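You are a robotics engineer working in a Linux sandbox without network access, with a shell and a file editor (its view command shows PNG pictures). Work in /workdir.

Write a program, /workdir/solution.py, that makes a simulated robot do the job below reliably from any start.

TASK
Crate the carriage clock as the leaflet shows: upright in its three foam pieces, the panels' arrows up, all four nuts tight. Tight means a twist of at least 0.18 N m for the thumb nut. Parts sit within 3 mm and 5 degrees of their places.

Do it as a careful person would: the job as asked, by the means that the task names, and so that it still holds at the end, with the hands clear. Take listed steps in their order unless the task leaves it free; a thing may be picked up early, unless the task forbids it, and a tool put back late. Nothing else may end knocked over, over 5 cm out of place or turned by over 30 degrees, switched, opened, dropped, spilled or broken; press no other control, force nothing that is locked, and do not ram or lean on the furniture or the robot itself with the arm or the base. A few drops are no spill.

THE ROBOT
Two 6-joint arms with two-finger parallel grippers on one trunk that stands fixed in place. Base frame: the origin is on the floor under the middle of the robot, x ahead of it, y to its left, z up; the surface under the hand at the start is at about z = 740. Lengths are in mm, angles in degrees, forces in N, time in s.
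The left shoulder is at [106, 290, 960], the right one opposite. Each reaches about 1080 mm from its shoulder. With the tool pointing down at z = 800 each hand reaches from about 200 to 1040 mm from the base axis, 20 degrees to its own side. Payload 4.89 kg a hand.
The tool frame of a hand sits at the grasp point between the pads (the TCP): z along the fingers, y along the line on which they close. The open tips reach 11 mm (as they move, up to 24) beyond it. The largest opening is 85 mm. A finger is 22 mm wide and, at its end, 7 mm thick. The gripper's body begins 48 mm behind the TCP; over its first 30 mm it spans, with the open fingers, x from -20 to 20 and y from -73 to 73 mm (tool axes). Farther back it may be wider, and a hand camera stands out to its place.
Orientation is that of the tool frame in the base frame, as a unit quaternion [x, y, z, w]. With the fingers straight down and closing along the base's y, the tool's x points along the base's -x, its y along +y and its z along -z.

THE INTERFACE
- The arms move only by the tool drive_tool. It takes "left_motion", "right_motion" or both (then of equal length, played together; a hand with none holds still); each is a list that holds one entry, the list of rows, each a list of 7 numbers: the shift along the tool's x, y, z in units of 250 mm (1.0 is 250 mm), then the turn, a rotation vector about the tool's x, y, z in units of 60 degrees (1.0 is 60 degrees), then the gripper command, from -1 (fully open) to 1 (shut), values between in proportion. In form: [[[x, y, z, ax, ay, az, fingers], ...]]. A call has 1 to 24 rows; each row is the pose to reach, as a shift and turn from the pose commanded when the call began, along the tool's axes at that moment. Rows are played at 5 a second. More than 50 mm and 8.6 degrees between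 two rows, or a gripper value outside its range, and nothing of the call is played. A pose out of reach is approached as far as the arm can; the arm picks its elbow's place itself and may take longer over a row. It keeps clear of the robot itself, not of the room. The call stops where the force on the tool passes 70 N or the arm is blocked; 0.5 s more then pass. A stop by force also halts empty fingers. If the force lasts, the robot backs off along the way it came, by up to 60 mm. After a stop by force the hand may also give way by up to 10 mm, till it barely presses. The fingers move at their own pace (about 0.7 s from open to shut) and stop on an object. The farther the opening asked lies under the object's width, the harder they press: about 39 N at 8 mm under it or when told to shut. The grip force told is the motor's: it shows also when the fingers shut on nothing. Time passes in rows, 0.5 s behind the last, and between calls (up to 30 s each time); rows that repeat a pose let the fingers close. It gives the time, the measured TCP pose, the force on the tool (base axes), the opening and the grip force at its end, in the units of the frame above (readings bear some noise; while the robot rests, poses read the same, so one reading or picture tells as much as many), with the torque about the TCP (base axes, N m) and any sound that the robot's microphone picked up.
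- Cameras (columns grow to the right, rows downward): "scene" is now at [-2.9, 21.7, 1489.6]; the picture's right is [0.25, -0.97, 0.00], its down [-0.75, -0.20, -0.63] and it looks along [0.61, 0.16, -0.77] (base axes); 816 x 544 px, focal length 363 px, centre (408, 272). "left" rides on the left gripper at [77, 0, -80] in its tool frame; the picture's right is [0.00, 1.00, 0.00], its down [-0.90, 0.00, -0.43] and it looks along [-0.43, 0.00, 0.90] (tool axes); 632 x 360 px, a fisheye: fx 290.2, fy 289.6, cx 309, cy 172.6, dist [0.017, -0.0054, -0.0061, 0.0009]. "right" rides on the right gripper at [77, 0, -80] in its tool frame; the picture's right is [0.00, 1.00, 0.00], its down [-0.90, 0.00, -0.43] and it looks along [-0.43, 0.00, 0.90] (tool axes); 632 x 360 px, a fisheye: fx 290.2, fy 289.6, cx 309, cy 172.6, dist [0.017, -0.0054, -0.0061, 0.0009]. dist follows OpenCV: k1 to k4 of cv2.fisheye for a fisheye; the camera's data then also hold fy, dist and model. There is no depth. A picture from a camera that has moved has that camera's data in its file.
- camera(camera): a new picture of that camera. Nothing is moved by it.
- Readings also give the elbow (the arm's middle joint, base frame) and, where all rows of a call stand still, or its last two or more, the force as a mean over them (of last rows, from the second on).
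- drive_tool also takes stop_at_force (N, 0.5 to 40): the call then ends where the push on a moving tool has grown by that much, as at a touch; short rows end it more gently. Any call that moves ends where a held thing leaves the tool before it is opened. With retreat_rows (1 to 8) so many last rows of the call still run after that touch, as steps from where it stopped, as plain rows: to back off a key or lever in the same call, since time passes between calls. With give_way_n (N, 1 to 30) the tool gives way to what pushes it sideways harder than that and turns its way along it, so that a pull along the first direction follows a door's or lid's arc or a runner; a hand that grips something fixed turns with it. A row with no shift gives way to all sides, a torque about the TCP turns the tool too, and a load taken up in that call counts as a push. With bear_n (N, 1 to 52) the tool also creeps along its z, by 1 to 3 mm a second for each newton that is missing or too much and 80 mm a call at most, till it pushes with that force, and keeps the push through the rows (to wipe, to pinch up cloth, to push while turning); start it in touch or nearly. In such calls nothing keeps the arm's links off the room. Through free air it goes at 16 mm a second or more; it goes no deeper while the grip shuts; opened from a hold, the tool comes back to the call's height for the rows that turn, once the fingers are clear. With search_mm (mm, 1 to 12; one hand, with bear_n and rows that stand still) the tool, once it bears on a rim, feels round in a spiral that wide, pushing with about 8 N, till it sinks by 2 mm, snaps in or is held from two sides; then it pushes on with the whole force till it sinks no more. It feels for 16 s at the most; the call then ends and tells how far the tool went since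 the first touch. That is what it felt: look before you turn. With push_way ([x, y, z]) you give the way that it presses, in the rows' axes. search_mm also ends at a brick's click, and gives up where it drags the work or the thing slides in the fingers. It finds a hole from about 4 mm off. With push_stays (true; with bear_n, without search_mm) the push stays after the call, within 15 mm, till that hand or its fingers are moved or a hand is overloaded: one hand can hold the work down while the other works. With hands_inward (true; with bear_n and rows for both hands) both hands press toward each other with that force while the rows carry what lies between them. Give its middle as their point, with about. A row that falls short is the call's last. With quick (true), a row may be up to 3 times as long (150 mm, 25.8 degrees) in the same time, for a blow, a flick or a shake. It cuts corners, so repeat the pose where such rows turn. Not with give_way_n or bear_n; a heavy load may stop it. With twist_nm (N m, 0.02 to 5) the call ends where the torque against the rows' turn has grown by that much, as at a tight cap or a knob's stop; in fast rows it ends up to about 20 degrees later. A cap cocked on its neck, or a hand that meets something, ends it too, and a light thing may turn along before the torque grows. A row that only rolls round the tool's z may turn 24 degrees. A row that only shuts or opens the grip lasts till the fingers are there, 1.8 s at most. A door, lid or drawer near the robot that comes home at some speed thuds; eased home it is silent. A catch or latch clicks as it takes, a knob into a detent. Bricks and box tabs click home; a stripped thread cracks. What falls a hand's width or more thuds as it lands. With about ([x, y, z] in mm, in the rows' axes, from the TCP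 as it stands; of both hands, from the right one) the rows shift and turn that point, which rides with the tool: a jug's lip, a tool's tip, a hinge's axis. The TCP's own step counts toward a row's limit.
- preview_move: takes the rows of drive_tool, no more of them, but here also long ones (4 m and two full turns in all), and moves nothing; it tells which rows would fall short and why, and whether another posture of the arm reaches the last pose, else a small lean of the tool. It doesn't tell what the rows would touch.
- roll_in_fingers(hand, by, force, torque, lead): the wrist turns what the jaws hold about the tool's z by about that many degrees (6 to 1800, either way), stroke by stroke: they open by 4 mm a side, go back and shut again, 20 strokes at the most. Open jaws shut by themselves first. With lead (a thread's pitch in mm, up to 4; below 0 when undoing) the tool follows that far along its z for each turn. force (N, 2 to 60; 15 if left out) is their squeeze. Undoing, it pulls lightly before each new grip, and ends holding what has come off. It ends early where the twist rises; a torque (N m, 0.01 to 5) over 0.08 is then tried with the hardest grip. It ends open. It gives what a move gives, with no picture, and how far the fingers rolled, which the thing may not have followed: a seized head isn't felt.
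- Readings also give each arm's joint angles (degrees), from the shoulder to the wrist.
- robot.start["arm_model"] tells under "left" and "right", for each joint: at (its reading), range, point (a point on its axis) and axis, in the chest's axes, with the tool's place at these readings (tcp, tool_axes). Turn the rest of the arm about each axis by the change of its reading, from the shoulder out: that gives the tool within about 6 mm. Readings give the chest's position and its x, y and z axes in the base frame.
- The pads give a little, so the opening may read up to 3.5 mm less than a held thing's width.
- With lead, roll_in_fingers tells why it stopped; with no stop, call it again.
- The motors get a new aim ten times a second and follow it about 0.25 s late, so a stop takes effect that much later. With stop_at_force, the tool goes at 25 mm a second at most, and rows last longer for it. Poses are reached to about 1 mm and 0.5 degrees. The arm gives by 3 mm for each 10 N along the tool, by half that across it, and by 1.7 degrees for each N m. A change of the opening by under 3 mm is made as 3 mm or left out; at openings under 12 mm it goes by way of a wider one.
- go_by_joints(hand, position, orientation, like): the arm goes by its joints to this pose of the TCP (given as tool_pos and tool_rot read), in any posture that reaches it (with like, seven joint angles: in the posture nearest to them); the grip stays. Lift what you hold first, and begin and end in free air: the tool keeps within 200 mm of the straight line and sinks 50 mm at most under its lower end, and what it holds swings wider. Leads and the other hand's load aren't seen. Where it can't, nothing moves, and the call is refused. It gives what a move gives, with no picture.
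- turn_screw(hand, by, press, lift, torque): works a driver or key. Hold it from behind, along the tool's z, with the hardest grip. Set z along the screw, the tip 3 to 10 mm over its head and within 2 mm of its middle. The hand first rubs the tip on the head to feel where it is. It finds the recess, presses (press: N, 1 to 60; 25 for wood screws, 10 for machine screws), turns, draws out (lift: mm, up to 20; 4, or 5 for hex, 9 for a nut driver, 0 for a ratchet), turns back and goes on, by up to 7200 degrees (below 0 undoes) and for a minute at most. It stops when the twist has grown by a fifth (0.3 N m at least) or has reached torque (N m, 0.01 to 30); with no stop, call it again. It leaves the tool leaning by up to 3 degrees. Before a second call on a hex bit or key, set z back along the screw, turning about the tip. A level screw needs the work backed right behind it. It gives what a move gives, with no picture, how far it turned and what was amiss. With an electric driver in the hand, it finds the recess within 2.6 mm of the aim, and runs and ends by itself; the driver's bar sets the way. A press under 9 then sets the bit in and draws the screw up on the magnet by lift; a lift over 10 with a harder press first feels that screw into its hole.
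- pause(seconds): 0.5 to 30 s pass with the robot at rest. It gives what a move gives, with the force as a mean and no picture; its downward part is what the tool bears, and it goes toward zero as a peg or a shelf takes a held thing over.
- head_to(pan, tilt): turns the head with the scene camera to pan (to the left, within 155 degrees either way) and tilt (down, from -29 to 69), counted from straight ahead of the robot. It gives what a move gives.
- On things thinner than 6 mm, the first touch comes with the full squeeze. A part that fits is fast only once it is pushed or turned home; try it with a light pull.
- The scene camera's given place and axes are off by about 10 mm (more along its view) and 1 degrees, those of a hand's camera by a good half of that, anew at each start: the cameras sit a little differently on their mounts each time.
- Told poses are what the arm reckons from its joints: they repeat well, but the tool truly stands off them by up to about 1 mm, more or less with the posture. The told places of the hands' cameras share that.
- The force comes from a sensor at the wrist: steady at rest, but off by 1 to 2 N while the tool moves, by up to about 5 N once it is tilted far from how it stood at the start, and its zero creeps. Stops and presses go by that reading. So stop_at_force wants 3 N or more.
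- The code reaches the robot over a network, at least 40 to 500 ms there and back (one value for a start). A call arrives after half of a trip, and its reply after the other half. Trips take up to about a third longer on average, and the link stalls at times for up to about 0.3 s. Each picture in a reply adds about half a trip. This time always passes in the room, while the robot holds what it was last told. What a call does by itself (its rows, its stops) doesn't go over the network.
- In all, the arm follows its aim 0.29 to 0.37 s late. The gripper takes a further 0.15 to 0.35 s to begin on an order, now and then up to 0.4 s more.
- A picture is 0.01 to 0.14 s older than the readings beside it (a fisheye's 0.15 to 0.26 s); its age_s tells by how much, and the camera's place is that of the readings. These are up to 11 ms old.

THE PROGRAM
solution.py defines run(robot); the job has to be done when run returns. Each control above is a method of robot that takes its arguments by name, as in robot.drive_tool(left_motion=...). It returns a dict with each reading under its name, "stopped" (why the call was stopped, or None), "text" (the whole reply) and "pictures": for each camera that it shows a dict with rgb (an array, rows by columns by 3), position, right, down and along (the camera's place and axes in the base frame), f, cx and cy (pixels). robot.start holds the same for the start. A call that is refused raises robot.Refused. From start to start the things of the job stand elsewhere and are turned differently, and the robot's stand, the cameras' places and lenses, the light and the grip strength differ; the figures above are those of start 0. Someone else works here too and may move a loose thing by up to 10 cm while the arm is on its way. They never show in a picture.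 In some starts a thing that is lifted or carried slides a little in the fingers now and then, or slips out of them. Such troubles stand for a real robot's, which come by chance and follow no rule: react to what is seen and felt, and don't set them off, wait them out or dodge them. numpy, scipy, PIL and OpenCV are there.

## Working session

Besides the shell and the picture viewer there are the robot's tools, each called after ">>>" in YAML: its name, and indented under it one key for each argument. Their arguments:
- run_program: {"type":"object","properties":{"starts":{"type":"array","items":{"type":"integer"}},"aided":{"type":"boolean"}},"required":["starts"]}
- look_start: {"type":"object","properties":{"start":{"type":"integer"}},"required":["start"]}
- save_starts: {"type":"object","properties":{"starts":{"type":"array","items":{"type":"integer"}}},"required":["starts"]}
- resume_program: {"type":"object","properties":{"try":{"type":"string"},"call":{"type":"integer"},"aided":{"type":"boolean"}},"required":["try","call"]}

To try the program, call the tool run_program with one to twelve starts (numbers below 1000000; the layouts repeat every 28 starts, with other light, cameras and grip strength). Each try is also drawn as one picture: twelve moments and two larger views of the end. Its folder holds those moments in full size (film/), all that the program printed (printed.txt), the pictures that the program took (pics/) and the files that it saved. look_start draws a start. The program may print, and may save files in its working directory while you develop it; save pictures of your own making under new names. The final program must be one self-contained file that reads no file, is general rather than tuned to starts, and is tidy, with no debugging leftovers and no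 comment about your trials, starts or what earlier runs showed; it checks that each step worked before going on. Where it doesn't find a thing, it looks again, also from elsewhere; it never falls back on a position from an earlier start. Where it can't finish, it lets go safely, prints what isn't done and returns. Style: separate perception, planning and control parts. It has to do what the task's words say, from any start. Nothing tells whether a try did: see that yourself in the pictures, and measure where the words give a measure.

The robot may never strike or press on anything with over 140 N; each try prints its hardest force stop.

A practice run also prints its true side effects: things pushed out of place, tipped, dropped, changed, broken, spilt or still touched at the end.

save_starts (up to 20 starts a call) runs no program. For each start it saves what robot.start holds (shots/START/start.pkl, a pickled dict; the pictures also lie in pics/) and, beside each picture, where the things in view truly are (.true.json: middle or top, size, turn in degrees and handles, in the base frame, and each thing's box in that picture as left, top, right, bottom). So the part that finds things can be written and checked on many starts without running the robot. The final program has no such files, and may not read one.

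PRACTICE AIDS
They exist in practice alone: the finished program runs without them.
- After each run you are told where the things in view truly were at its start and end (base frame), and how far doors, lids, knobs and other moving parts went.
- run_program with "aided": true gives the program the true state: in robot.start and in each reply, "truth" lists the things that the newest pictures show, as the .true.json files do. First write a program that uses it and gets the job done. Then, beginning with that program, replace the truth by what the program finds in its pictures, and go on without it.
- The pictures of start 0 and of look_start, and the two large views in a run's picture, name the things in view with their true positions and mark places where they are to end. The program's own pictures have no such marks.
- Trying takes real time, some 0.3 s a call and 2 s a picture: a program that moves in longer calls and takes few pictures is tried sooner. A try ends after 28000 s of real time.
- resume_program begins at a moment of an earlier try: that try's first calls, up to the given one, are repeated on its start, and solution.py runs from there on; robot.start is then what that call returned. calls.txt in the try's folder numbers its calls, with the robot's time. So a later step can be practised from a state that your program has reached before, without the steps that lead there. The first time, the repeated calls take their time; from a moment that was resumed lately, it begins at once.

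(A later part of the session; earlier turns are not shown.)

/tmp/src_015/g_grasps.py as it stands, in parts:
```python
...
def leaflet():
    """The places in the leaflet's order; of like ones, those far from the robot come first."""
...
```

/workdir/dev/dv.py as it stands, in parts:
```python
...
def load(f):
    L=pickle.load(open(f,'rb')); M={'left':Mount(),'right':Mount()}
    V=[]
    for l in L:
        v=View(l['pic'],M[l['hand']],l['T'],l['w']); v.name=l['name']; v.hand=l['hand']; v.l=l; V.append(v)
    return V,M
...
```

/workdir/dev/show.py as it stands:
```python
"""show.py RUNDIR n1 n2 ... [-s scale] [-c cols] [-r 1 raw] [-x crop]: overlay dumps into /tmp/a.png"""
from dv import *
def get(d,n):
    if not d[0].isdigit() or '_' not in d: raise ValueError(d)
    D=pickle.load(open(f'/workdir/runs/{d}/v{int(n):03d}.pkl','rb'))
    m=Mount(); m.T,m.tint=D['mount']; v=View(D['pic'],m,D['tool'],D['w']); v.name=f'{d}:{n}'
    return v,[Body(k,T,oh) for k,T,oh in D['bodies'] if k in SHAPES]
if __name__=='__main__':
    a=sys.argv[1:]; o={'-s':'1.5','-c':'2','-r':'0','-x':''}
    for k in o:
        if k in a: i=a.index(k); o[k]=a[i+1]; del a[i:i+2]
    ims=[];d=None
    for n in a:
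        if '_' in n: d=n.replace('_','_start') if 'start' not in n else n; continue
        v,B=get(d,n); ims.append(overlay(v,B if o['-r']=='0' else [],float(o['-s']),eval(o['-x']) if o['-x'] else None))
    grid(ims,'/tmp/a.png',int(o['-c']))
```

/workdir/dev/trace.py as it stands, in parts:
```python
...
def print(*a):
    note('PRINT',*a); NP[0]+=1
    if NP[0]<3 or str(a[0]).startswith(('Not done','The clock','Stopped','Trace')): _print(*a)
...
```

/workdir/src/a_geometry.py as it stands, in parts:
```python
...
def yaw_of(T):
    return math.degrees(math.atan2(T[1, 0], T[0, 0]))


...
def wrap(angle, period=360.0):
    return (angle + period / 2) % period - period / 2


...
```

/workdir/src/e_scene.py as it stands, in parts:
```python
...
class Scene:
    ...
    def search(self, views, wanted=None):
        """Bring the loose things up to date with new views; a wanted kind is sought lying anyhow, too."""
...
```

```bash
cd /workdir && W=150 dev/lg 015 12 "===== 6" | sed -n 1,95p
```

```text
===== 6 post call 177 t 408.7 real 615
== plan post right slot [ 475 -204  803] tilt 0 lean 0 heading 4 open 48 48 cost 5.05
   #178 drive l  19 t 414.2 [401.6 701.3 1078.7] F[-0.1 -0.9 0.1] w 47.9 0.1   e[1.6 1.3 -1.3] c[0.7 1.3 -1.2] a0.4
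   #179 drive r  11 t 417.3 [502.4 -291.2 1017.9] F[-0.6 0.0 -0.9] w 47.9 0.0   e[-0.4 -0.3 -0.6] c[-1.3 -1.1 -0.9] a0.3
   #180 drive r  10 t 420.2 [587.0 43.7 969.9] F[-0.6 0.1 -0.2] w 47.9 0.0   e[2.1 -0.4 0.1] c[-3.1 -0.3 0.4] a0.3
  view 73 r
  crate [0.77] 934 [-0.86 -0.18  0.46  0.09 -0.06  0.25]
   #182 drive r  10 t 423.4 [475.6 -204.1 958.2] F[-0.4 0.4 -0.4] w 47.9 0.1   e[-0.1 0.1 -0.2] c[-1.0 -1.1 -0.8] a0.4
  view 74 r
  track post [0.79] [ 0.42  0.75 -0.73 -0.   -0.02 -0.29]
   #184 drive r saf=4.0 2 t 426.8 [475.8 -204.0 904.8] F[-0.5 0.4 -0.4] w 47.9 0.1   e[-0.2 -0.6 0.1] c[-0.9 -1.2 -0.7] a0.4
  view 75 r
  track post [0.84] [ 0.08 -0.06  0.27 -0.01  0.01  0.13]
   #186 drive r saf=4.0 7 t 429.9 [476.5 -202.9 863.5] F[-0.5 0.7 -0.2] w 47.9 0.1   e[0.4 0.6 0.5] c[-0.1 -0.5 -0.2] a0.5
  short [-0.47  0.54 -0.53]
   #187 drive r  2 t 431.8 [476.4 -202.8 863.5] F[-0.6 0.5 -0.4] w 29.9 43.6   e[-0.1 0.1 0.0] c[-0.2 -0.4 -0.2] a0.3
   #188 drive r saf=3.9000000000000004 4 t 437.4 [476.1 -203.4 979.6] F[-0.7 0.8 -1.2] w 29.9 43.5   e[-0.3 -0.6 -0.7] c[-0.8 -1.3 -0.9] a0.0
  view 76 r
  load post [0.81 0.85] [-1.02  0.   -0.02  0.39 -0.05  0.02]
   #190 drive r  13 t 441.3 [554.9 -22.9 1050.1] F[-0.6 0.3 -0.8] w 29.9 43.8   e[-0.6 0.6 0.5] c[-2.4 -0.5 0.2] a0.2
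  view 77 r
  load post [0.85 0.82] [ 0.02 -0.02  0.    0.    0.   -0.  ]
  crate [0.72] 925 [ 0.35  0.21  0.27  0.01 -0.01  0.06]
  off 1.67 [  1.12  -1.12 -11.62]
   #192 drive r saf=5 2 t 443.3 [556.3 -24.2 1038.5] F[-0.5 0.4 -0.3] w 29.9 43.9   e[0.3 -0.2 0.0] c[-2.1 -0.7 0.2] a0.1
  view 78 r
  load post [0.83 0.81] [-0.03 -0.    0.    0.   -0.    0.  ]
  crate [0.74] 921 [ 0.31  0.14  0.47 -0.03  0.01  0.1 ]
  off 0.44 [ 0.04 -0.3   0.2 ]
   #194 drive r saf=4 19 t 449.0 [556.5 -24.3 962.2] F[-0.4 1.3 -1.1] w 29.9 43.9 r11 (right hand): TOUCH  
  height 80.5
   #195 drive r bear_n=8.0 search_mm=2 2 t 461.9 [556.4 -24.7 883.1] F[-0.3 0.4 0.1] w 29.9 43.9   
   #196 drive r  2 t 463.7 [556.4 -24.7 883.1] F[-0.3 0.4 0.3] w 48.3 0.1   e[0.0 0.0 0.0] c[0.0 0.0 0.0] a0.0
   #197 drive r  11 t 466.8 [556.2 -24.9 942.7] F[-0.4 0.5 -0.9] w 48.3 0.1   e[-0.2 -0.2 -0.4] c[-0.2 -0.2 -0.4] a0.0
  view 79 r
  crate [0.75] 994 [ 0.1  -0.61  0.09 -0.01 -0.03 -0.01]
  track post [0.79] [-0.38  0.15 -0.96  0.18  0.92  0.49]
  seated post 0.8 False [ 0.86 -0.87 -0.    0.    0.    0.27]
===== 7 panel call 198 t 466.8 real 697
== plan panel right slot [ 494 -352  801] tilt 1 lean 0 heading -88 open 22 22 cost 7.37
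   #199 drive r  16 t 472.7 [498.1 -352.8 956.4] F[-0.3 1.6 -0.3] w 22.4 0.1   e[1.6 -0.5 0.4] c[1.4 -0.7 -0.0] a0.5
  view 80 r
  track panel [0.82] [ 1.18 -0.09 -0.07  0.04 -0.09  0.21]
   #201 drive r saf=4.0 2 t 476.0 [496.4 -351.7 902.6] F[-0.6 0.5 -0.1] w 22.4 0.1   e[0.3 -0.3 -0.4] c[1.5 -0.7 -0.4] a0.5
  view 81 r
  track panel [0.8] [-0.06 -0.48 -0.57 -0.43 -0.04 -0.42]
   #203 drive r saf=4.0 8 t 479.4 [495.4 -351.5 860.8] F[0.0 0.4 -0.2] w 22.4 0.2   e[0.1 0.1 0.4] c[1.6 -0.8 0.0] a0.4
  short [ 0.07  0.12 -0.4 ]
   #204 drive r  2 t 481.2 [495.4 -351.5 860.8] F[0.1 0.3 -0.1] w 6.1 42.1   e[0.0 0.0 0.0] c[1.6 -0.8 0.0] a0.0
   #205 drive r saf=3.9000000000000004 4 t 486.9 [494.3 -351.3 979.8] F[-0.6 0.7 -1.1] w 6.1 42.0   e[-1.1 0.2 -0.3] c[1.2 -0.4 -0.3] a0.0
  view 82 r
  load panel [0.66 0.64 0.61 0.6 0.61] [-0.07 -0.11 -0.    0.   -0.   -0.  ]
   #207 drive r  18 t 491.8 [625.1 44.4 1049.7] F[-1.2 -0.1 -1.1] w 6.1 42.3   e[0.6 -0.2 0.7] c[0.1 0.3 -1.2] a0.2
   #208 drive r  5 t 493.6 [693.3 43.4 1049.9] F[-1.3 0.9 -0.9] w 6.1 42.4   e[0.3 -1.2 0.9] c[0.4 -0.4 -0.8] a0.5
  view 83 r
  load panel [0.75 0.74] [-0.03 -0.07 -0.    0.   -0.   -0.  ]
  crate [0.77] 1177 [-1.23 -0.32  0.17  0.01  0.04 -0.17]
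  off 2.71 [ -0.92   2.1  -47.8 ]
   #210 drive r saf=5 3 t 497.1 [692.2 46.1 1001.7] F[-0.3 1.0 -0.6] w 6.1 42.4   e[-0.2 0.6 -0.4] c[0.1 0.4 -1.2] a0.2
  view 84 r
  load panel [0.79 0.77] [-0.02 -0.06 -0.    0.   -0.   -0.  ]
  crate [0.8] 1185 [0.03 0.29 0.45 0.03 0.05 0.08]
  off 1.13 [ 0.43 -0.8   0.69]
   #212 drive r saf=4 18 t 505.5 [692.5 44.9 881.1] F[-0.5 1.2 0.1] w 6.1 42.5 r18 (right hand): TOUCH  
  height -0.29
   #213 drive r  2 t 507.2 [692.5 45.0 881.1] F[-0.3 1.3 0.0] w 22.1 0.1   e[0.0 0.1 0.0] c[0.0 0.1 0.0] a0.0
   #214 drive r  11 t 510.2 [692.3 44.7 940.9] F[-0.4 1.2 -1.0] w 22.1 0.1   e[-0.2 -0.3 -0.2] c[-0.2 -0.2 -0.2] a0.0
  view 85 r
  crate [0.78] 1217 [ 0.38 -0.21  0.72 -0.04  0.07  0.07]
  track panel [0.81] [ 0.31  0.01  0.73 -0.01 -0.44  0.01]
  seated panel 0.8 False [-0.54 -0.23  0.    0.   -0.   -0.51]
===== 8 panel call 215 t 510.2 real 745
== plan panel right slot [ 535 -351  801] tilt 0 lean 0 heading -88 open 22 22 cost 5.86
   #216 drive r  19 t 516.2 [533.8 -350.3 957.1] F[-0.5 1.5 -0.3] w 22.1 0.1   e[-1.5 0.9 0.7] c[-1.7 0.7 0.5] a0.4
  view 86 r
  track panel [0.78] [-1.48  0.11 -0.13 -0.18  0.14  0.17]
   #218 drive r saf=4.0 2 t 519.7 [534.9 -350.2 903.8] F[-0.9 0.5 0.1] w 22.1 0.1   e[-1.0 -0.1 0.5] c[-2.6 0.6 1.0] a0.3
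  view 87 r
  track panel [0.73] [-0.16 -0.24  0.06  0.09  0.19 -0.49]
   #220 drive r saf=4.0 8 t 523.0 [536.1 -350.0 861.1] F[-0.4 0.8 0.1] w 22.1 0.1   e[0.7 0.2 -0.3] c[-1.9 0.7 0.7] a0.1
  short [0.21 0.75 0.25]
   #221 drive r  2 t 524.9 [536.1 -350.0 861.0] F[-0.7 0.7 0.3] w 6.1 42.2   e[0.0 0.0 -0.1] c[-1.9 0.7 0.6] a0.0
   #222 drive r saf=3.9000000000000004 4 t 530.5 [535.4 -350.0 980.0] F[-0.4 0.8 -1.3] w 6.1 42.6   e[-0.7 0.0 0.3] c[-2.4 1.1 1.0] a0.0
  view 88 r
  load panel [0.6 0.58 0.55 0.57 0.58] [ 0.06 -0.01  0.    0.   -0.    0.  ]
   #224 drive r  20 t 535.8 [623.5 112.3 1049.0] F[-0.6 0.5 -0.8] w 6.1 42.4   e[-0.2 -0.3 -0.1] c[0.3 0.5 -0.7] a0.2
  view 89 r
  load panel [0.59 0.6 0.57 0.61 0.59] [-1.23 -0.52  5.15  0.15 -0.03 -0.01]
  crate [0.74] 1288 [ 1.   -0.29  0.25 -0.02 -0.03  0.07]
  off 1.34 [ -0.97  -0.13 -42.39]
   #226 drive r saf=5 2 t 539.1 [622.1 112.1 1007.3] F[-0.7 0.6 -0.3] w 6.1 42.1   e[-0.4 -0.1 0.7] c[-0.0 0.3 -0.0] a0.3
  view 90 r
  load panel [0.72 0.71] [-0.06 -0.03  0.    0.   -0.   -0.  ]
  crate [0.76] 1154 [ 0.06  0.27  0.38 -0.09 -0.02 -0.1 ]
  off 2.45 [ 0.72 -0.86 -0.54]
```

```bash
cd /workdir && W=190 dev/lg 015 12 "===== 15" | sed -n 1,42p; cat dev/touches.py; cat dev/tload.py
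```

```text
===== 15 nut call 360 t 858.0 real 1173
== plan nut left slot [476 -35 748] tilt 0 lean 0 heading -2 open 44 44 cost 2.49
   #361 drive r  11 t 863.0 [472.7 -365.4 1028.9] F[-0.7 1.2 -0.8] w 41.5 0.1   e[2.1 -0.9 -1.3] c[1.2 -0.4 -1.1] a0.5
   #362 drive r  10 t 865.8 [398.8 -699.6 1080.4] F[-0.3 1.9 -0.2] w 41.5 0.1   e[-1.2 0.4 0.4] c[1.3 -0.5 -2.3] a0.3
   #363 drive l  19 t 870.5 [584.1 45.7 970.6] F[-0.1 -0.1 0.1] w 58.5 0.0   e[-0.5 0.4 0.1] c[-1.7 -0.3 1.1] a0.1
  view 134 l
  crate [0.79] 868 [ 0.77 -0.46  0.68 -0.02 -0.01  0.47]
   #365 drive l  12 t 874.4 [477.2 -36.0 884.2] F[-0.8 -1.0 0.9] w 44.5 0.1   e[0.5 -0.5 0.3] c[-1.2 -0.3 1.0] a0.3
   #366 drive l saf=5 1 t 876.0 [476.8 -35.0 865.2] F[-0.1 0.1 1.3] w 44.5 0.0   e[0.1 0.5 0.2] c[-0.9 0.3 1.2] a0.4
  view 135 l
  track nut [0.82] [ 0.22  0.77 -0.32  0.    0.    0.19]
   #368 drive l saf=4.0 2 t 879.4 [476.7 -35.1 811.3] F[-1.1 -0.2 0.3] w 44.5 0.1   e[-0.2 -0.3 -0.4] c[-0.7 -0.4 0.9] a0.4
  view 136 l
  track nut [0.85] [ 0.29 -0.08 -0.21  0.    0.    0.57]
   #370 drive l saf=4.0 8 t 882.8 [476.7 -34.7 770.1] F[-0.7 0.1 0.1] w 44.5 0.1   e[-0.5 0.1 0.7] c[-0.9 -0.3 1.5] a0.4
  short [ 0.53  0.14 -0.66]
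   #371 drive l  2 t 884.6 [476.6 -34.7 770.1] F[-0.7 0.5 0.1] w 26.5 44.1   e[-0.1 0.0 0.0] c[-1.0 -0.3 1.5] a0.0
   #372 drive l saf=3.9000000000000004 5 t 890.5 [476.8 -34.7 894.5] F[-0.7 0.3 -0.1] w 26.5 43.4   e[0.2 0.0 -1.1] c[-1.7 0.2 0.4] a0.0
  view 137 l
  load nut [0.69 0.65] [-0.58 -0.01 -0.    0.   -0.    0.  ]
   #374 drive l  18 t 895.5 [690.4 113.2 965.4] F[-0.6 0.1 0.1] w 26.5 42.8   e[-0.2 0.0 0.2] c[-1.3 -1.0 1.6] a0.4
  view 138 l
  load nut [0.65 0.6] [-0.1  -0.03  0.    0.    0.    0.  ]
  crate [0.77] 407 [ 0.31  0.06  0.97 -0.03 -0.04 -0.44]
  off 1.77 [  0.68  -0.75 -10.9 ]
   #376 drive l saf=5 2 t 897.5 [691.6 112.8 954.8] F[-0.5 -0.4 -0.6] w 26.5 44.3   e[0.5 0.3 0.3] c[-0.7 -0.7 1.9] a0.3
  view 139 l
  load nut [0.67 0.62] [ 0.   -0.02  0.    0.    0.    0.  ]
  crate [0.76] 387 [-0.33  0.02  0.75 -0.03 -0.04  0.06]
  off 0.86 [-0.58  0.08 -0.52]
   #378 drive l saf=4 16 t 901.8 [691.2 113.3 929.8] F[0.0 0.0 1.6] w 26.5 44.1 r14 (left hand): TOUCH  
  height 4.52
   #379 roll_ l by=1080 lead=1.0 torque=0.3 0 t 969.4 [691.3 113.2 927.5] F[-0.7 -0.3 -0.2] w 40.1 0.0  {'fingers rolled': 1070.0 'strokes': 7} 
: [-0.74 0.0 -0.3]
left_ft_torque: [0.05 -0.07 0.0]
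left_grip_width: 40.1
left_finger_force: 0.0
left_joint angles: [14.9 32.4 0.0 80.0 112.1 90.0 -155.1]
left_elbow: [277.9 355.0 1319.0]
right_tool_pos: [398.9 -699.4 1080.6]
right_tool_rot: [0.001 1.0 -0.002 0.001]
right_force: [-0.2 1.5 -0.5]
"""touches.py RUN kind: first touch of each insertion attempt"""
from dv import *
import re,glob
run,kind=sys.argv[1:3]
def vec(s): return np.array([float(x) for x in re.split('[ ,]+',s.strip())])
for d in sorted(glob.glob(f'/workdir/runs/{run}_start*'),key=lambda d:int(d.split('start')[1])):
    lines=open(d+'/log.txt').read().split('\n'); slot=None; view=None; prev=None; fresh=False
    for i,l in enumerate(lines):
        if l.startswith('====='): slot=l.split()[1:3]
        if l.startswith('== plan'): lean=re.search(r'lean (\S+)',l).group(1); side=l.split()[3][0]
        if l.startswith('  view'): view=int(l.split()[1]); fresh=True
        m=re.search(r'F\[([^]]*)\].* M \[([^]]*)\]',l)
        if m:
            F,M=vec(m.group(1)),vec(m.group(2))
            if slot and slot[1]==kind and fresh and lines[i+1].startswith('  height'):
                D=pickle.load(open(f'{d}/v{view:03d}.pkl','rb')); B=D['bodies']; L=D['tool']@[T for k,T,oh in B if oh][0]
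                h=float(lines[i+1].split()[1]); dF,dM=F-prev[0],M-prev[1]
                dM=dM+np.cross((D['tool']-L)[:3,3]/1000,dF)
                s='%s slot %s v%d %s lean %3s h %5.1f dF %s dM %s'%(d.split('start')[1],slot[0],view,side,lean,h,np.round(L[:3,:3].T@dF,1),np.round(L[:3,:3].T@dM,2))
                if kind=='panel':
                    base=[T for k,T,oh in B if k=='base'][0]
                    posts=[inv(L)@T for k,T,oh in B if k=='post']; posts=sorted(sorted(posts,key=lambda T:abs(T[1,3]))[:2],key=lambda T:T[0,3])
                    s+=' posts '+' | '.join('x%+.1f y%+.1f a%+.0f'%(abs(T[0,3])-68,T[1,3],wrap(yaw_of(T),90)) for T in posts)
                print(s); fresh=False
            prev=F,M
"""tload.py RUN kind [starts]: re-track held parts offline along each hold"""
from show import *
import re,builtins,e_scene
from e_scene import *
from g_grasps import HOLDS
out=[]
e_scene.note=lambda *a: out.append(a)
run,kind=sys.argv[1:3]; only=sys.argv[3:]
ims=[]
for d in sorted(glob.glob(f'/workdir/runs/{run}_start*'),key=lambda d:int(d.split('start')[1])):
    if only and d.split('start')[1] not in only: continue
    lines=open(d+'/log.txt').read().split('\n'); T=None; dirty=False
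    for i,l in enumerate(lines):
        if l.startswith('== plan'): T=None; dirty=False
        if 'search_mm' in l: dirty=True
        if l.startswith('  load '+kind) and not dirty:
            n=int(lines[i-1].split()[1]); v,B=get(d.split('/')[-1],n)
            held=[b for b in B if b.on_hand]
            if not held: continue
            old=held[0]; sc=Scene(); sc.bodies=[b for b in B if not b.on_hand]
            if T is None:
                tw=np.array([float(x) for x in re.findall(r'\[([^]]*)\]',l)[-1].split()])
                T=T0=inv(twist_pose(tw))@old.T; print()
            load=Body(kind,T,True,HELD_SHAPES.get(kind))
            w=sc.track_load(load,v,kind in('cradle','collar')); T=load.T
            print(d.split('start')[1],'v%d'%n,out[-1][2],'new',np.round(twist_between(pose(),T@inv(T0)),1),'old',np.round(twist_between(pose(),old.T@inv(T0)),1))
```

```bash
cd /workdir && cat > /tmp/short.py <<'E'
import re,glob,numpy as np
for d in sorted(glob.glob('/workdir/runs/01[56]_start*')):
    n=0
    for l in open(d+'/log.txt'):
        m=re.search(r' e\[([^]]*)\] c\[[^]]*\] a(\S+)',l)
        if m:
            e=np.array(m.group(1).split(),float)
            if np.linalg.norm(e)>5 or float(m.group(2))>3:
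                n+=1
                if n<7: print(d.split('/')[-1],re.sub(r' c\[[^]]*\]| M \[.*','',l.strip())[:150])
    if n: print(d,n)
E
dev/py /tmp/short.py; cat dev/tplan.py; ls runs/015_start12 | head -20; sed -n 1,5p runs/015_start12/calls.txt
```

```text
015_start0 #442 drive r saf=12 2 t 1333.9 [559.3 139.4 1030.6] F[0.4 -1.1 -0.5] w 6.1 37.3   e[2.5 -1.9 -4.6] a0.1
015_start0 #584 drive r saf=12 4 t 1878.9 [604.9 138.4 1072.7] F[0.7 -0.6 0.8] w 6.1 37.3   e[-1.2 -0.3 -5.6] a0.8
/workdir/runs/015_start0 2
015_start1 #58 drive r  11 t 112.0 [513.0 -459.8 890.4] F[-0.7 -0.3 2.8] w 48.1 0.1   e[112.6 -0.3 -13.7] a0.0
015_start1 #59 drive r  12 t 112.9 [513.1 -459.8 890.3] F[-0.7 -0.1 2.8] w 48.1 0.1   e[113.1 240.2 -189.7] a59.8
015_start1 #135 drive r  6 t 286.6 [512.9 -460.1 890.4] F[-0.2 0.2 2.6] w 48.1 0.1   e[113.0 -0.2 -15.1] a0.0
015_start1 #136 drive r  16 t 287.4 [512.9 -460.1 890.4] F[-0.3 -0.1 2.6] w 48.1 0.1   e[113.0 -555.4 -79.8] a59.8
015_start1 #137 drive r  7 t 288.2 [511.2 -452.3 892.0] F[-0.8 -0.2 2.9] w 48.1 0.0   e[-23.7 -547.6 -78.2] a59.2
015_start1 #139 drive r  6 t 289.6 [511.3 -452.6 891.6] F[-0.1 -0.4 2.7] w 48.1 0.0   e[111.4 -0.3 -12.4] a0.1
/workdir/runs/015_start1 54
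015_start13 #580 drive r saf=12 2 t 1728.6 [665.2 140.7 961.0] F[0.0 -0.4 -1.5] w 20.1 29.0   e[-0.9 2.7 -4.8] a1.2
015_start13 #684 drive r saf=12 1 t 2171.4 [670.2 137.5 968.7] F[0.2 -0.2 -1.6] w 20.1 28.6   e[-1.5 3.1 -3.9] a0.5
015_start13 #814 drive r saf=12 1 t 2659.3 [670.4 134.1 961.1] F[0.2 -0.8 -1.5] w 20.1 28.7   e[-1.4 -1.1 -4.7] a0.3
/workdir/runs/015_start13 3
015_start14 #381 drive r saf=12 3 t 1043.5 [783.8 91.0 1039.2] F[-0.2 -0.1 -0.8] w 6.1 32.8   e[-0.8 -1.2 -11.6] a0.4
015_start14 #444 drive r saf=12 2 t 1313.0 [703.4 149.9 1040.0] F[0.4 0.4 -0.8] w 6.1 32.5   e[-2.0 1.1 -5.2] a1.2
015_start14 #550 drive r saf=12 2 t 1709.5 [696.5 166.4 1046.0] F[0.3 0.5 -0.8] w 6.1 32.9   e[-0.3 0.4 -5.1] a1.5
015_start14 #559 drive r saf=12 2 t 1759.1 [692.9 168.0 1046.1] F[-0.2 0.6 -1.2] w 6.1 32.4   e[-1.3 0.5 -5.6] a0.9
/workdir/runs/015_start14 4
015_start17 #38 drive l  19 t 68.8 [635.7 65.8 965.7] F[-0.4 0.1 0.0] w 85.2 0.1   e[3.5 1.1 -4.3] a0.5
015_start17 #229 drive r saf=12 3 t 586.4 [678.7 128.2 1004.6] F[0.5 -0.6 -0.8] w 6.0 39.7   e[-0.9 -1.1 -50.2] a0.4
/workdir/runs/015_start17 2
015_start3 #422 drive r saf=12 3 t 1349.7 [663.9 227.7 984.4] F[-0.4 0.2 -0.8] w 5.9 34.8   e[-1.5 -1.8 -68.0] a0.2
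/workdir/runs/015_start3 1
016_start5 #176 drive l  5 t 349.9 [642.1 263.6 888.4] F[-3.5 1.8 12.9] w 30.0 29.1   e[0.2 0.4 5.7] a0.2
016_start5 #179 drive l  11 t 356.6 [642.4 263.3 935.8] F[-0.2 0.5 -0.2] w 48.5 0.1   e[-0.1 0.3 -7.9] a0.8
/workdir/runs/016_start5 2
"""tplan.py layouts [-v]: dry-run the planner on stored scenes"""
from tscene import *
from h_planner import *
st=pickle.load(open('/workdir/shots/0/start.pkl','rb'))
CH={h:Chain(st['arm_model'][h],pose(st['chest position'],np.transpose(st['chest axes']))) for h in ('left','right')}
def lean(T): return np.linalg.norm(lean_of(T))
def check(P,side,a,b,load,w):
    bad=[]; pts=P.route(side,a,b,load); path=[]; s=a
    for g in pts: path+=leg(s,g,CH[side].turn_between(s,g),45); s=g
    n=sum(CH[side].solve(t) is None for t in path)
    if n: bad.append('IK%d'%n)
    return bad
def dry(s,verbose):
    sc=load_scene(s); P=Planner(sc,CH); busy=None; out=[]; t0=time.time()
    cur={'left':tool_pose((400,700,1080)),'right':tool_pose((400,-700,1080))}
    def do(p):
        nonlocal busy
        goal=sc.base.T@p.slot.T@p.goal if p.slot else p.goal; place=goal@p.grasp.T
        bad=check(P,p.side,cur[p.side],backed(p.pick,95),None,0)
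        sc.bodies.remove(p.part); over=shifted(place,UP*((p.slot.entry if p.slot else 0)+15))
        bad+=check(P,p.side,shifted(p.pick,UP*30),over,Body(p.part.kind,inv(p.grasp.T),True),0)
        txt='%s%s:%s c%.0f l%.0f/%.0f h%.0f/%.0f o%d/%d%s'%('' if p.slot else '^' if abs(goal[2,2])>.9 else '_',p.part.kind,p.side[0],P.cost,lean(p.pick),lean(place),heading_of(p.pick),heading_of(place),p.opening_in,p.opening_out,' '+' '.join(bad) if bad else '')
        if verbose or bad or (not p.slot and (p.part.kind!='nut' or P.cost>9)) or P.cost>16 or lean(place)>12: out.append(txt)
        sc.bodies.append(p.part); cur[p.side]=shifted(place,UP*70); busy=p.side
        if p.slot: p.part.T,p.part.sits_on=p.slot.T,sc.base
        else: p.part.T=set_down(p.part.kind,goal[None])[0][0]
    for b in P.in_the_way():
        P.cost,p=P.by_way_of_bench([b],busy)
        if p: do(p)
        else: out.append('!!CANNOT CLEAR %s'%b.kind)
    for slot in leaflet():
        for k in range(3):
            parts=sc.loose(slot.kind)
            if not parts: break
            p=P.next_move(parts,slot,busy)
            if p is None: out.append('!!NO PLAN %s %s'%(slot.kind,slot.T[:2,3])); break
            do(p)
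            if p.slot: break
    print(s,'%.0fs'%(time.time()-t0),np.int_(sc.base.T[:2,3]),' | '.join(out),flush=True)
if __name__=='__main__':
    for s in sys.argv[1:]:
        if s!='-v': dry(int(s),'-v' in sys.argv)
calls.txt
film
film.png
log.txt
pics
printed.txt
solution.py
state_00.pkl
state_01.pkl
state_02.pkl
state_03.pkl
state_04.pkl
state_05.pkl
state_06.pkl
state_07.pkl
state_08.pkl
state_09.pkl
state_10.pkl
state_11.pkl
state_12.pkl
1 3.4 s drive_tool
2 3.6 s camera
3 3.9 s camera
4 6.1 s drive_tool
5 6.3 s camera
```

```bash
cd /workdir && dev/py dev/touches.py 015 panel | awk '{k=$1" "$3; if (c[k]++<2) print}' | cut -c1-150
```

```text
0 slot 7 v89 l lean   0 h 104.8 dF [ 0.8 -0.2  0.4] dM [-0.03 -0.01  0.03] posts x+7.8 y-0.3 a+1 | x-8.4 y+0.5 a-2
0 slot 7 v92 l lean   0 h  97.0 dF [-0.9  0.4  0.4] dM [-0.07 -0.17  0.  ] posts x-0.8 y-1.0 a-3 | x-0.1 y-1.5 a-1
0 slot 8 v136 l lean   0 h  -2.1 dF [ 1.1 -0.7  0.5] dM [-0.    0.18 -0.03] posts x+1.0 y+3.2 a-10 | x-0.1 y-0.3 a-9
0 slot 9 v143 r lean   0 h   8.7 dF [0.  0.4 1. ] dM [-0.09 -0.07  0.02] posts x+0.7 y-1.8 a+2 | x+1.1 y+0.2 a+8
0 slot 9 v145 r lean   0 h   9.0 dF [ 0.4 -0.1  1. ] dM [-0.05  0.11 -0.02] posts x+1.1 y+0.6 a-1 | x-0.4 y+0.1 a-0
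1 slot 7 v97 r lean   0 h 111.3 dF [ 1.3 -0.1 -0.2] dM [ 0.1   0.05 -0.02] posts x+3.4 y-0.0 a-0 | x-3.9 y+0.4 a+0
1 slot 7 v100 r lean   0 h 104.8 dF [-0.7 -2.1 -0.1] dM [ 0.54 -0.22 -0.04] posts x+1.7 y+0.7 a-3 | x+0.3 y+0.3 a+0
3 slot 7 v85 l lean   0 h  -1.5 dF [-0.8  0.   3.4] dM [ 0.   -0.18 -0.01] posts x+1.2 y-0.8 a-1 | x+0.1 y-1.3 a-0
3 slot 8 v94 l lean   0 h 109.6 dF [0.3 0.4 0.2] dM [-0.08  0.04 -0.01] posts x+1.7 y+0.2 a+0 | x-1.5 y+0.1 a-0
3 slot 8 v98 l lean   0 h 110.1 dF [-0.4  0.2  0.4] dM [-0.04 -0.04  0.01] posts x+1.3 y-0.1 a+0 | x+0.7 y-0.9 a-1
6 slot 7 v95 r lean -10 h  -0.3 dF [0.6 0.  1. ] dM [-0.05  0.17  0.01] posts x-0.3 y+1.6 a+1 | x-0.1 y+1.3 a-1
6 slot 8 v101 r lean   0 h  -0.7 dF [-0.  -0.3  1.1] dM [ 0.1   0.04 -0.01] posts x-0.2 y-0.2 a-1 | x+2.0 y-0.8 a-2
6 slot 9 v107 r lean   0 h   0.2 dF [-0.5 -0.2  1.4] dM [ 0.05 -0.14  0.  ] posts x+0.3 y-0.3 a-1 | x-0.5 y-0.7 a-1
6 slot 10 v113 r lean   0 h  -2.8 dF [-0.4  1.   0.4] dM [-0.25 -0.11  0.01] posts x+1.4 y+0.2 a-1 | x-0.7 y-0.3 a-1
9 slot 7 v78 r lean   0 h  -3.1 dF [ 0.1 -0.4  0.5] dM [0.09 0.02 0.  ] posts x+0.2 y+1.1 a+2 | x+1.7 y+1.4 a+2
9 slot 8 v84 r lean   0 h 108.2 dF [0.5 0.2 1.5] dM [-0.05  0.17  0.  ] posts x-0.1 y-0.8 a-1 | x+0.6 y+0.0 a-1
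9 slot 8 v88 r lean   0 h 116.5 dF [ 1.7  0.4 -2.2] dM [-0.    0.01 -0.05] posts x+30.8 y-1.0 a-3 | x-32.4 y-4.5 a-3
9 slot 9 v107 r lean   0 h  -1.3 dF [0.9 0.2 3.4] dM [-0.01  0.27  0.03] posts x+1.2 y+1.4 a-7 | x-0.9 y+1.2 a+8
9 slot 10 v115 r lean   0 h 114.0 dF [-0.2  0.3  0.4] dM [-0.02 -0.09 -0.02] posts x+4.5 y+0.7 a-2 | x-3.1 y-0.1 a-5
12 slot 7 v84 r lean   0 h  -0.3 dF [0.2 0.2 0.7] dM [-0.07 -0.01  0.01] posts x+1.6 y-0.6 a+1 | x-0.7 y-0.8 a+0
12 slot 8 v92 r lean   0 h 104.0 dF [-0.  -0.5  0.6] dM [0.15 0.   0.  ] posts x+0.3 y+0.2 a+0 | x+0.8 y+0.9 a-1
12 slot 9 v100 r lean   0 h  99.2 dF [0.7 0.4 1.4] dM [-0.09  0.14  0.01] posts x+0.5 y-1.3 a+5 | x-0.4 y-0.4 a+1
12 slot 10 v106 r lean   0 h  -0.0 dF [ 0.4 -0.   1.1] dM [ 0.    0.09 -0.01] posts x+0.1 y+0.1 a-2 | x-0.3 y+0.5 a-0
13 slot 7 v92 l lean   0 h 110.8 dF [-0.2 -0.1  1.3] dM [ 0.1  -0.07  0.01] posts x-0.8 y+0.2 a-2 | x+0.8 y-0.8 a-6
13 slot 7 v95 l lean   0 h 119.7 dF [-0.2  0.9  1. ] dM [-0.19 -0.01  0.04] posts x+0.1 y+2.4 a-5 | x+0.3 y-2.1 a-9
13 slot 8 v110 l lean   0 h 104.8 dF [-2.7 -0.7  0.3] dM [-0.    0.01  0.08] posts x+6.0 y-1.1 a-2 | x-5.3 y-3.0 a-6
13 slot 8 v126 l lean   0 h 106.6 dF [0.2 0.9 1.4] dM [-0.23  0.12  0.  ] posts x+0.2 y+1.9 a-7 | x+0.5 y-0.2 a-5
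13 slot 9 v142 r lean   0 h 110.0 dF [-0.1 -0.1  1.1] dM [ 0.04 -0.02 -0.04] posts x+1.1 y+1.2 a-7 | x+1.7 y+1.3 a+8
13 slot 9 v144 r lean   0 h  56.9 dF [-0.3  0.9 -6.1] dM [-0.05 -0.42  0.07] posts x+0.3 y+1.4 a-8 | x+1.6 y+0.5 a+7
13 slot 10 v150 r lean   0 h 117.4 dF [-1.3 -0.1 -1.6] dM [ 0.05 -0.14 -0.03] posts x+4.3 y+1.9 a-7 | x+1.5 y+0.9 a+0
13 slot 10 v179 r lean   0 h   0.5 dF [-0.7  0.8 -0. ] dM [-0.09 -0.11  0.05] posts x-0.1 y-1.4 a+8 | x+1.5 y+1.7 a+9
14 slot 7 v155 r lean -20 h 109.7 dF [-1.   0.1  1.7] dM [-0.   -0.29  0.  ] posts x-0.1 y-0.2 a-2 | x-1.0 y-1.0 a+2
14 slot 7 v164 r lean -20 h  10.1 dF [-0.7 -0.5  0.2] dM [ 0.13 -0.14 -0.04] posts x+2.8 y+1.2 a-2 | x-2.6 y+0.4 a+3
14 slot 8 v170 r lean -10 h 108.7 dF [ 0.2 -0.1  2.5] dM [ 0.02 -0.   -0.  ] posts x+0.7 y+1.5 a-1 | x+0.1 y+0.3 a-0
14 slot 8 v173 r lean -10 h 110.2 dF [0.1 0.  0.3] dM [-0.02  0.04  0.  ] posts x+1.3 y-0.9 a+3 | x+0.3 y-2.0 a-8
17 slot 7 v79 r lean   0 h   0.6 dF [0.7 1.  0.9] dM [-0.21  0.17 -0.01] posts x+0.5 y-2.1 a-1 | x-0.4 y-1.5 a-0
17 slot 8 v87 r lean   0 h 106.4 dF [-1.9 -0.2 -0.7] dM [ 0.15 -0.05 -0.05] posts x+15.7 y+2.3 a-2 | x-17.1 y+0.9 a+1
17 slot 8 v89 r lean   0 h  80.6 dF [ 0.7  0.4 -0.7] dM [-0.06  0.04 -0.03] posts x+0.9 y+1.0 a-7 | x+1.5 y+1.9 a+6
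17 slot 9 v95 r lean   0 h  -0.6 dF [1.3 0.3 0.6] dM [0.11 0.36 0.05] posts x+0.3 y-0.7 a-0 | x+1.2 y+1.1 a+8
17 slot 10 v101 r lean   0 h   0.6 dF [ 0.4 -0.3  1.8] dM [ 0.14  0.17 -0.02] posts x+1.0 y+1.0 a-5 | x-1.5 y+0.1 a-2
22 slot 7 v77 r lean   0 h   0.2 dF [0.2 0.5 0.7] dM [-0.06 -0.07 -0.03] posts x+0.1 y-1.2 a+1 | x+0.6 y-0.3 a+2
22 slot 8 v84 r lean   0 h   1.6 dF [0.2 0.1 1. ] dM [-0.01 -0.01  0.01] posts x+0.9 y-0.3 a-1 | x-0.1 y-0.4 a+1
22 slot 9 v91 r lean   0 h   0.8 dF [-1.  -0.6  1.7] dM [-0.04 -0.32  0.06] posts x-1.0 y+0.7 a+2 | x-0.2 y+0.5 a+1
22 slot 10 v97 r lean   0 h   1.2 dF [ 0.3  0.4 -0.3] dM [-0.03  0.05 -0.04] posts x+1.8 y-0.1 a-1 | x-0.6 y-1.0 a-1
24 slot 7 v84 r lean   0 h   0.2 dF [-0.2  0.2  0.8] dM [-0.03 -0.06  0.01] posts x+0.5 y-0.3 a+1 | x-1.5 y+0.6 a+1
24 slot 8 v92 r lean   0 h   0.9 dF [ 0.3 -0.1  0.7] dM [-0.01  0.08  0.02] posts x-3.2 y-0.4 a-1 | x+2.1 y+0.1 a+2
24 slot 9 v98 r lean   0 h   0.5 dF [0.8 0.1 0.5] dM [-0.03  0.17  0.01] posts x+0.5 y-0.5 a+0 | x+0.3 y-0.5 a-0
24 slot 10 v104 r lean   0 h   0.4 dF [ 0.4 -0.2  0.5] dM [ 0.09  0.08 -0.01] posts x-0.3 y-0.1 a-1 | x+0.5 y-0.4 a-1
```

```bash
cd /workdir && cat > /tmp/drift.py <<'E'
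import pickle,sys,numpy as np
from g_grasps import *
np.set_printoptions(suppress=True,precision=1,linewidth=170)
for s in (6,12,22,24,17):
  for n in (7,9,11):
    st=pickle.load(open(f'/workdir/runs/015_start{s}/state_{n:02d}.pkl','rb'))
    on=[(k,T) for k,T,o in st['bodies'] if o]
    print(s,n,' '.join('%s(%.1f %.1f %.0f)'%(k[:2],*(T-sl.T)[:2,3],wrap(yaw_of(T)-yaw_of(sl.T))) for (k,T),sl in zip(on,leaflet())))
E
dev/py /tmp/drift.py; ls runs/015_start12 | tail -n +21 | grep -v '^v[0-9]'| grep -v state_; grep -h -o "stopped in row.*" runs/015_start12/log.txt | head -3; grep -h "commanded" -r runs/*/log.txt runs/*/printed.txt | head -3 | cut -c1-400
```

```text
6 7 cr(-0.3 -0.1 -0) cl(0.7 -2.7 -0) co(0.5 -0.1 -0) po(0.1 0.9 -1) po(0.0 0.5 1) po(-0.7 -0.9 -1) po(0.7 0.1 0)
6 9 cr(-2.3 -0.4 -0) cl(-1.0 -1.5 -1) co(0.8 0.3 -1) po(0.2 2.2 -4) po(1.1 0.8 1) po(-0.4 -0.4 -1) po(1.2 -0.2 -1) pa(-0.1 1.0 -1) pa(-0.4 -1.0 -0)
6 11 cr(-2.3 -0.4 -0) cl(0.2 -2.2 -0) co(-0.0 -0.1 -1) po(-0.4 1.7 -2) po(-0.1 0.2 1) po(-1.0 -0.4 1) po(0.4 -0.4 -1) pa(0.9 0.8 -1) pa(-1.3 -1.1 0) pa(0.6 -1.1 0) pa(0.2 0.4 -0)
12 7 cr(-0.5 0.2 -0) cl(1.5 -1.6 0) co(-0.3 0.4 -0) po(-0.3 0.9 0) po(0.4 -0.1 -0) po(-0.1 -0.2 -0) po(0.9 0.9 0)
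12 9 cr(2.0 2.4 -0) cl(-0.4 -1.8 0) co(-0.4 -0.2 -0) po(0.3 0.6 -1) po(1.0 -0.8 1) po(0.4 -0.9 0) po(1.1 0.2 -0) pa(0.8 -0.4 -1) pa(0.3 0.2 -0)
12 11 cr(4.1 1.8 -1) cl(-0.3 -1.1 0) co(-0.4 0.4 -1) po(0.2 1.8 -1) po(1.4 0.3 5) po(0.1 -0.2 -0) po(-0.1 -0.2 -2) pa(1.0 0.4 -1) pa(0.3 1.2 -0) pa(0.7 -0.2 -1) pa(0.3 0.2 0)
22 7 cr(-0.8 -0.8 0) cl(0.6 -1.7 0) co(-0.3 -0.8 0) po(-0.7 -0.3 0) po(0.8 0.3 1) po(-1.2 -0.2 -1) po(-0.1 0.6 0)
22 9 cr(-2.1 -0.0 0) cl(-0.9 -1.0 -0) co(0.6 -1.1 0) po(-0.3 0.2 1) po(1.9 0.1 1) po(0.1 -1.1 -1) po(1.0 0.4 0) pa(1.2 -0.3 -0) pa(-0.0 -0.8 1)
22 11 cr(-1.7 0.6 -1) cl(0.5 -1.0 0) co(-0.5 -1.0 0) po(-1.1 0.8 -1) po(1.0 0.3 6) po(-1.1 -0.4 -0) po(-0.1 -0.3 -2) pa(0.4 -0.1 -1) pa(-0.6 -0.2 1) pa(0.9 -0.4 -1) pa(-0.2 0.0 0)
24 7 cr(0.1 0.4 0) cl(1.5 0.0 0) co(-0.7 0.3 0) po(0.8 -0.6 1) po(0.6 0.8 0) po(-0.9 0.5 -1) po(0.5 0.8 0)
24 9 cr(1.6 1.4 -0) cl(1.5 -0.1 0) co(-1.3 -0.2 -0) po(-0.4 0.1 2) po(0.8 0.3 0) po(-1.2 0.1 -1) po(0.1 0.0 -1) pa(-0.6 0.2 0) pa(-0.2 -0.6 -0)
24 11 cr(1.4 1.8 -1) cl(-0.6 0.9 -0) co(-1.3 1.0 -0) po(0.2 1.3 2) po(1.1 1.4 -0) po(-0.6 1.2 -2) po(0.2 0.9 -1) pa(-0.5 1.4 0) pa(0.4 0.0 -0) pa(0.4 -0.1 -0) pa(-0.5 0.5 0)
17 7 cr(-1.1 -0.9 0) cl(1.7 -1.2 -0) co(0.1 -1.0 1) po(-0.9 -0.8 -0) po(0.1 0.1 -1) po(-0.4 -0.3 -0) po(0.7 0.5 0)
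17 9 cr(-1.8 -0.1 3) cl(2.0 -1.6 -1) co(2.2 -2.5 -1) po(0.2 0.7 7) po(1.2 -0.2 7) po(-0.6 -1.5 -5) po(0.6 -1.8 -1) pa(0.9 -0.1 -2) pa(0.8 0.1 -0)
17 11 cr(-1.7 -0.2 -0) cl(3.2 0.1 -1) co(3.3 -0.5 -1) po(1.4 2.9 8) po(2.2 1.3 7) po(0.6 0.3 -5) po(1.3 -0.3 -2) pa(0.6 1.8 -2) pa(2.1 2.1 -1) pa(2.2 0.7 -1) pa(-0.3 -0.4 0)
   #45 drive l {'stop_at_force': 6} 13 t 68.6 [626.0, 1.4, 807.4] F [0.4, -0.5, 1.2] M [0.07, 0.04, -0.01] w 21.1 38.7 stopped in row 13 (left hand): the force on the tool changed by as much as was asked; the commanded pose now lies on the row's line, as far along as the tool got {'stopped in row 13 (left hand)': "the force on the tool changed by as much as was asked; the commanded pose now lies o
  above seat [-0.55 -0.39  7.12] stopped in row 13 (left hand): the force on the tool changed by as much as was asked; the commanded pose now lies on the row's line, as far along as the tool got
   #48 drive l {'stop_at_force': 6} 2 t 87.5 [630.4, 1.4, 805.5] F [-1.2, -0.7, 1.5] M [0.07, -0.02, -0.01] w 21.1 39.6 stopped in row 2 (left hand): the force on the tool changed by as much as was asked; the commanded pose now lies on the row's line, as far along as the tool got {'stopped in row 2 (left hand)': "the force on the tool changed by as much as was asked; the commanded pose now lies on
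```

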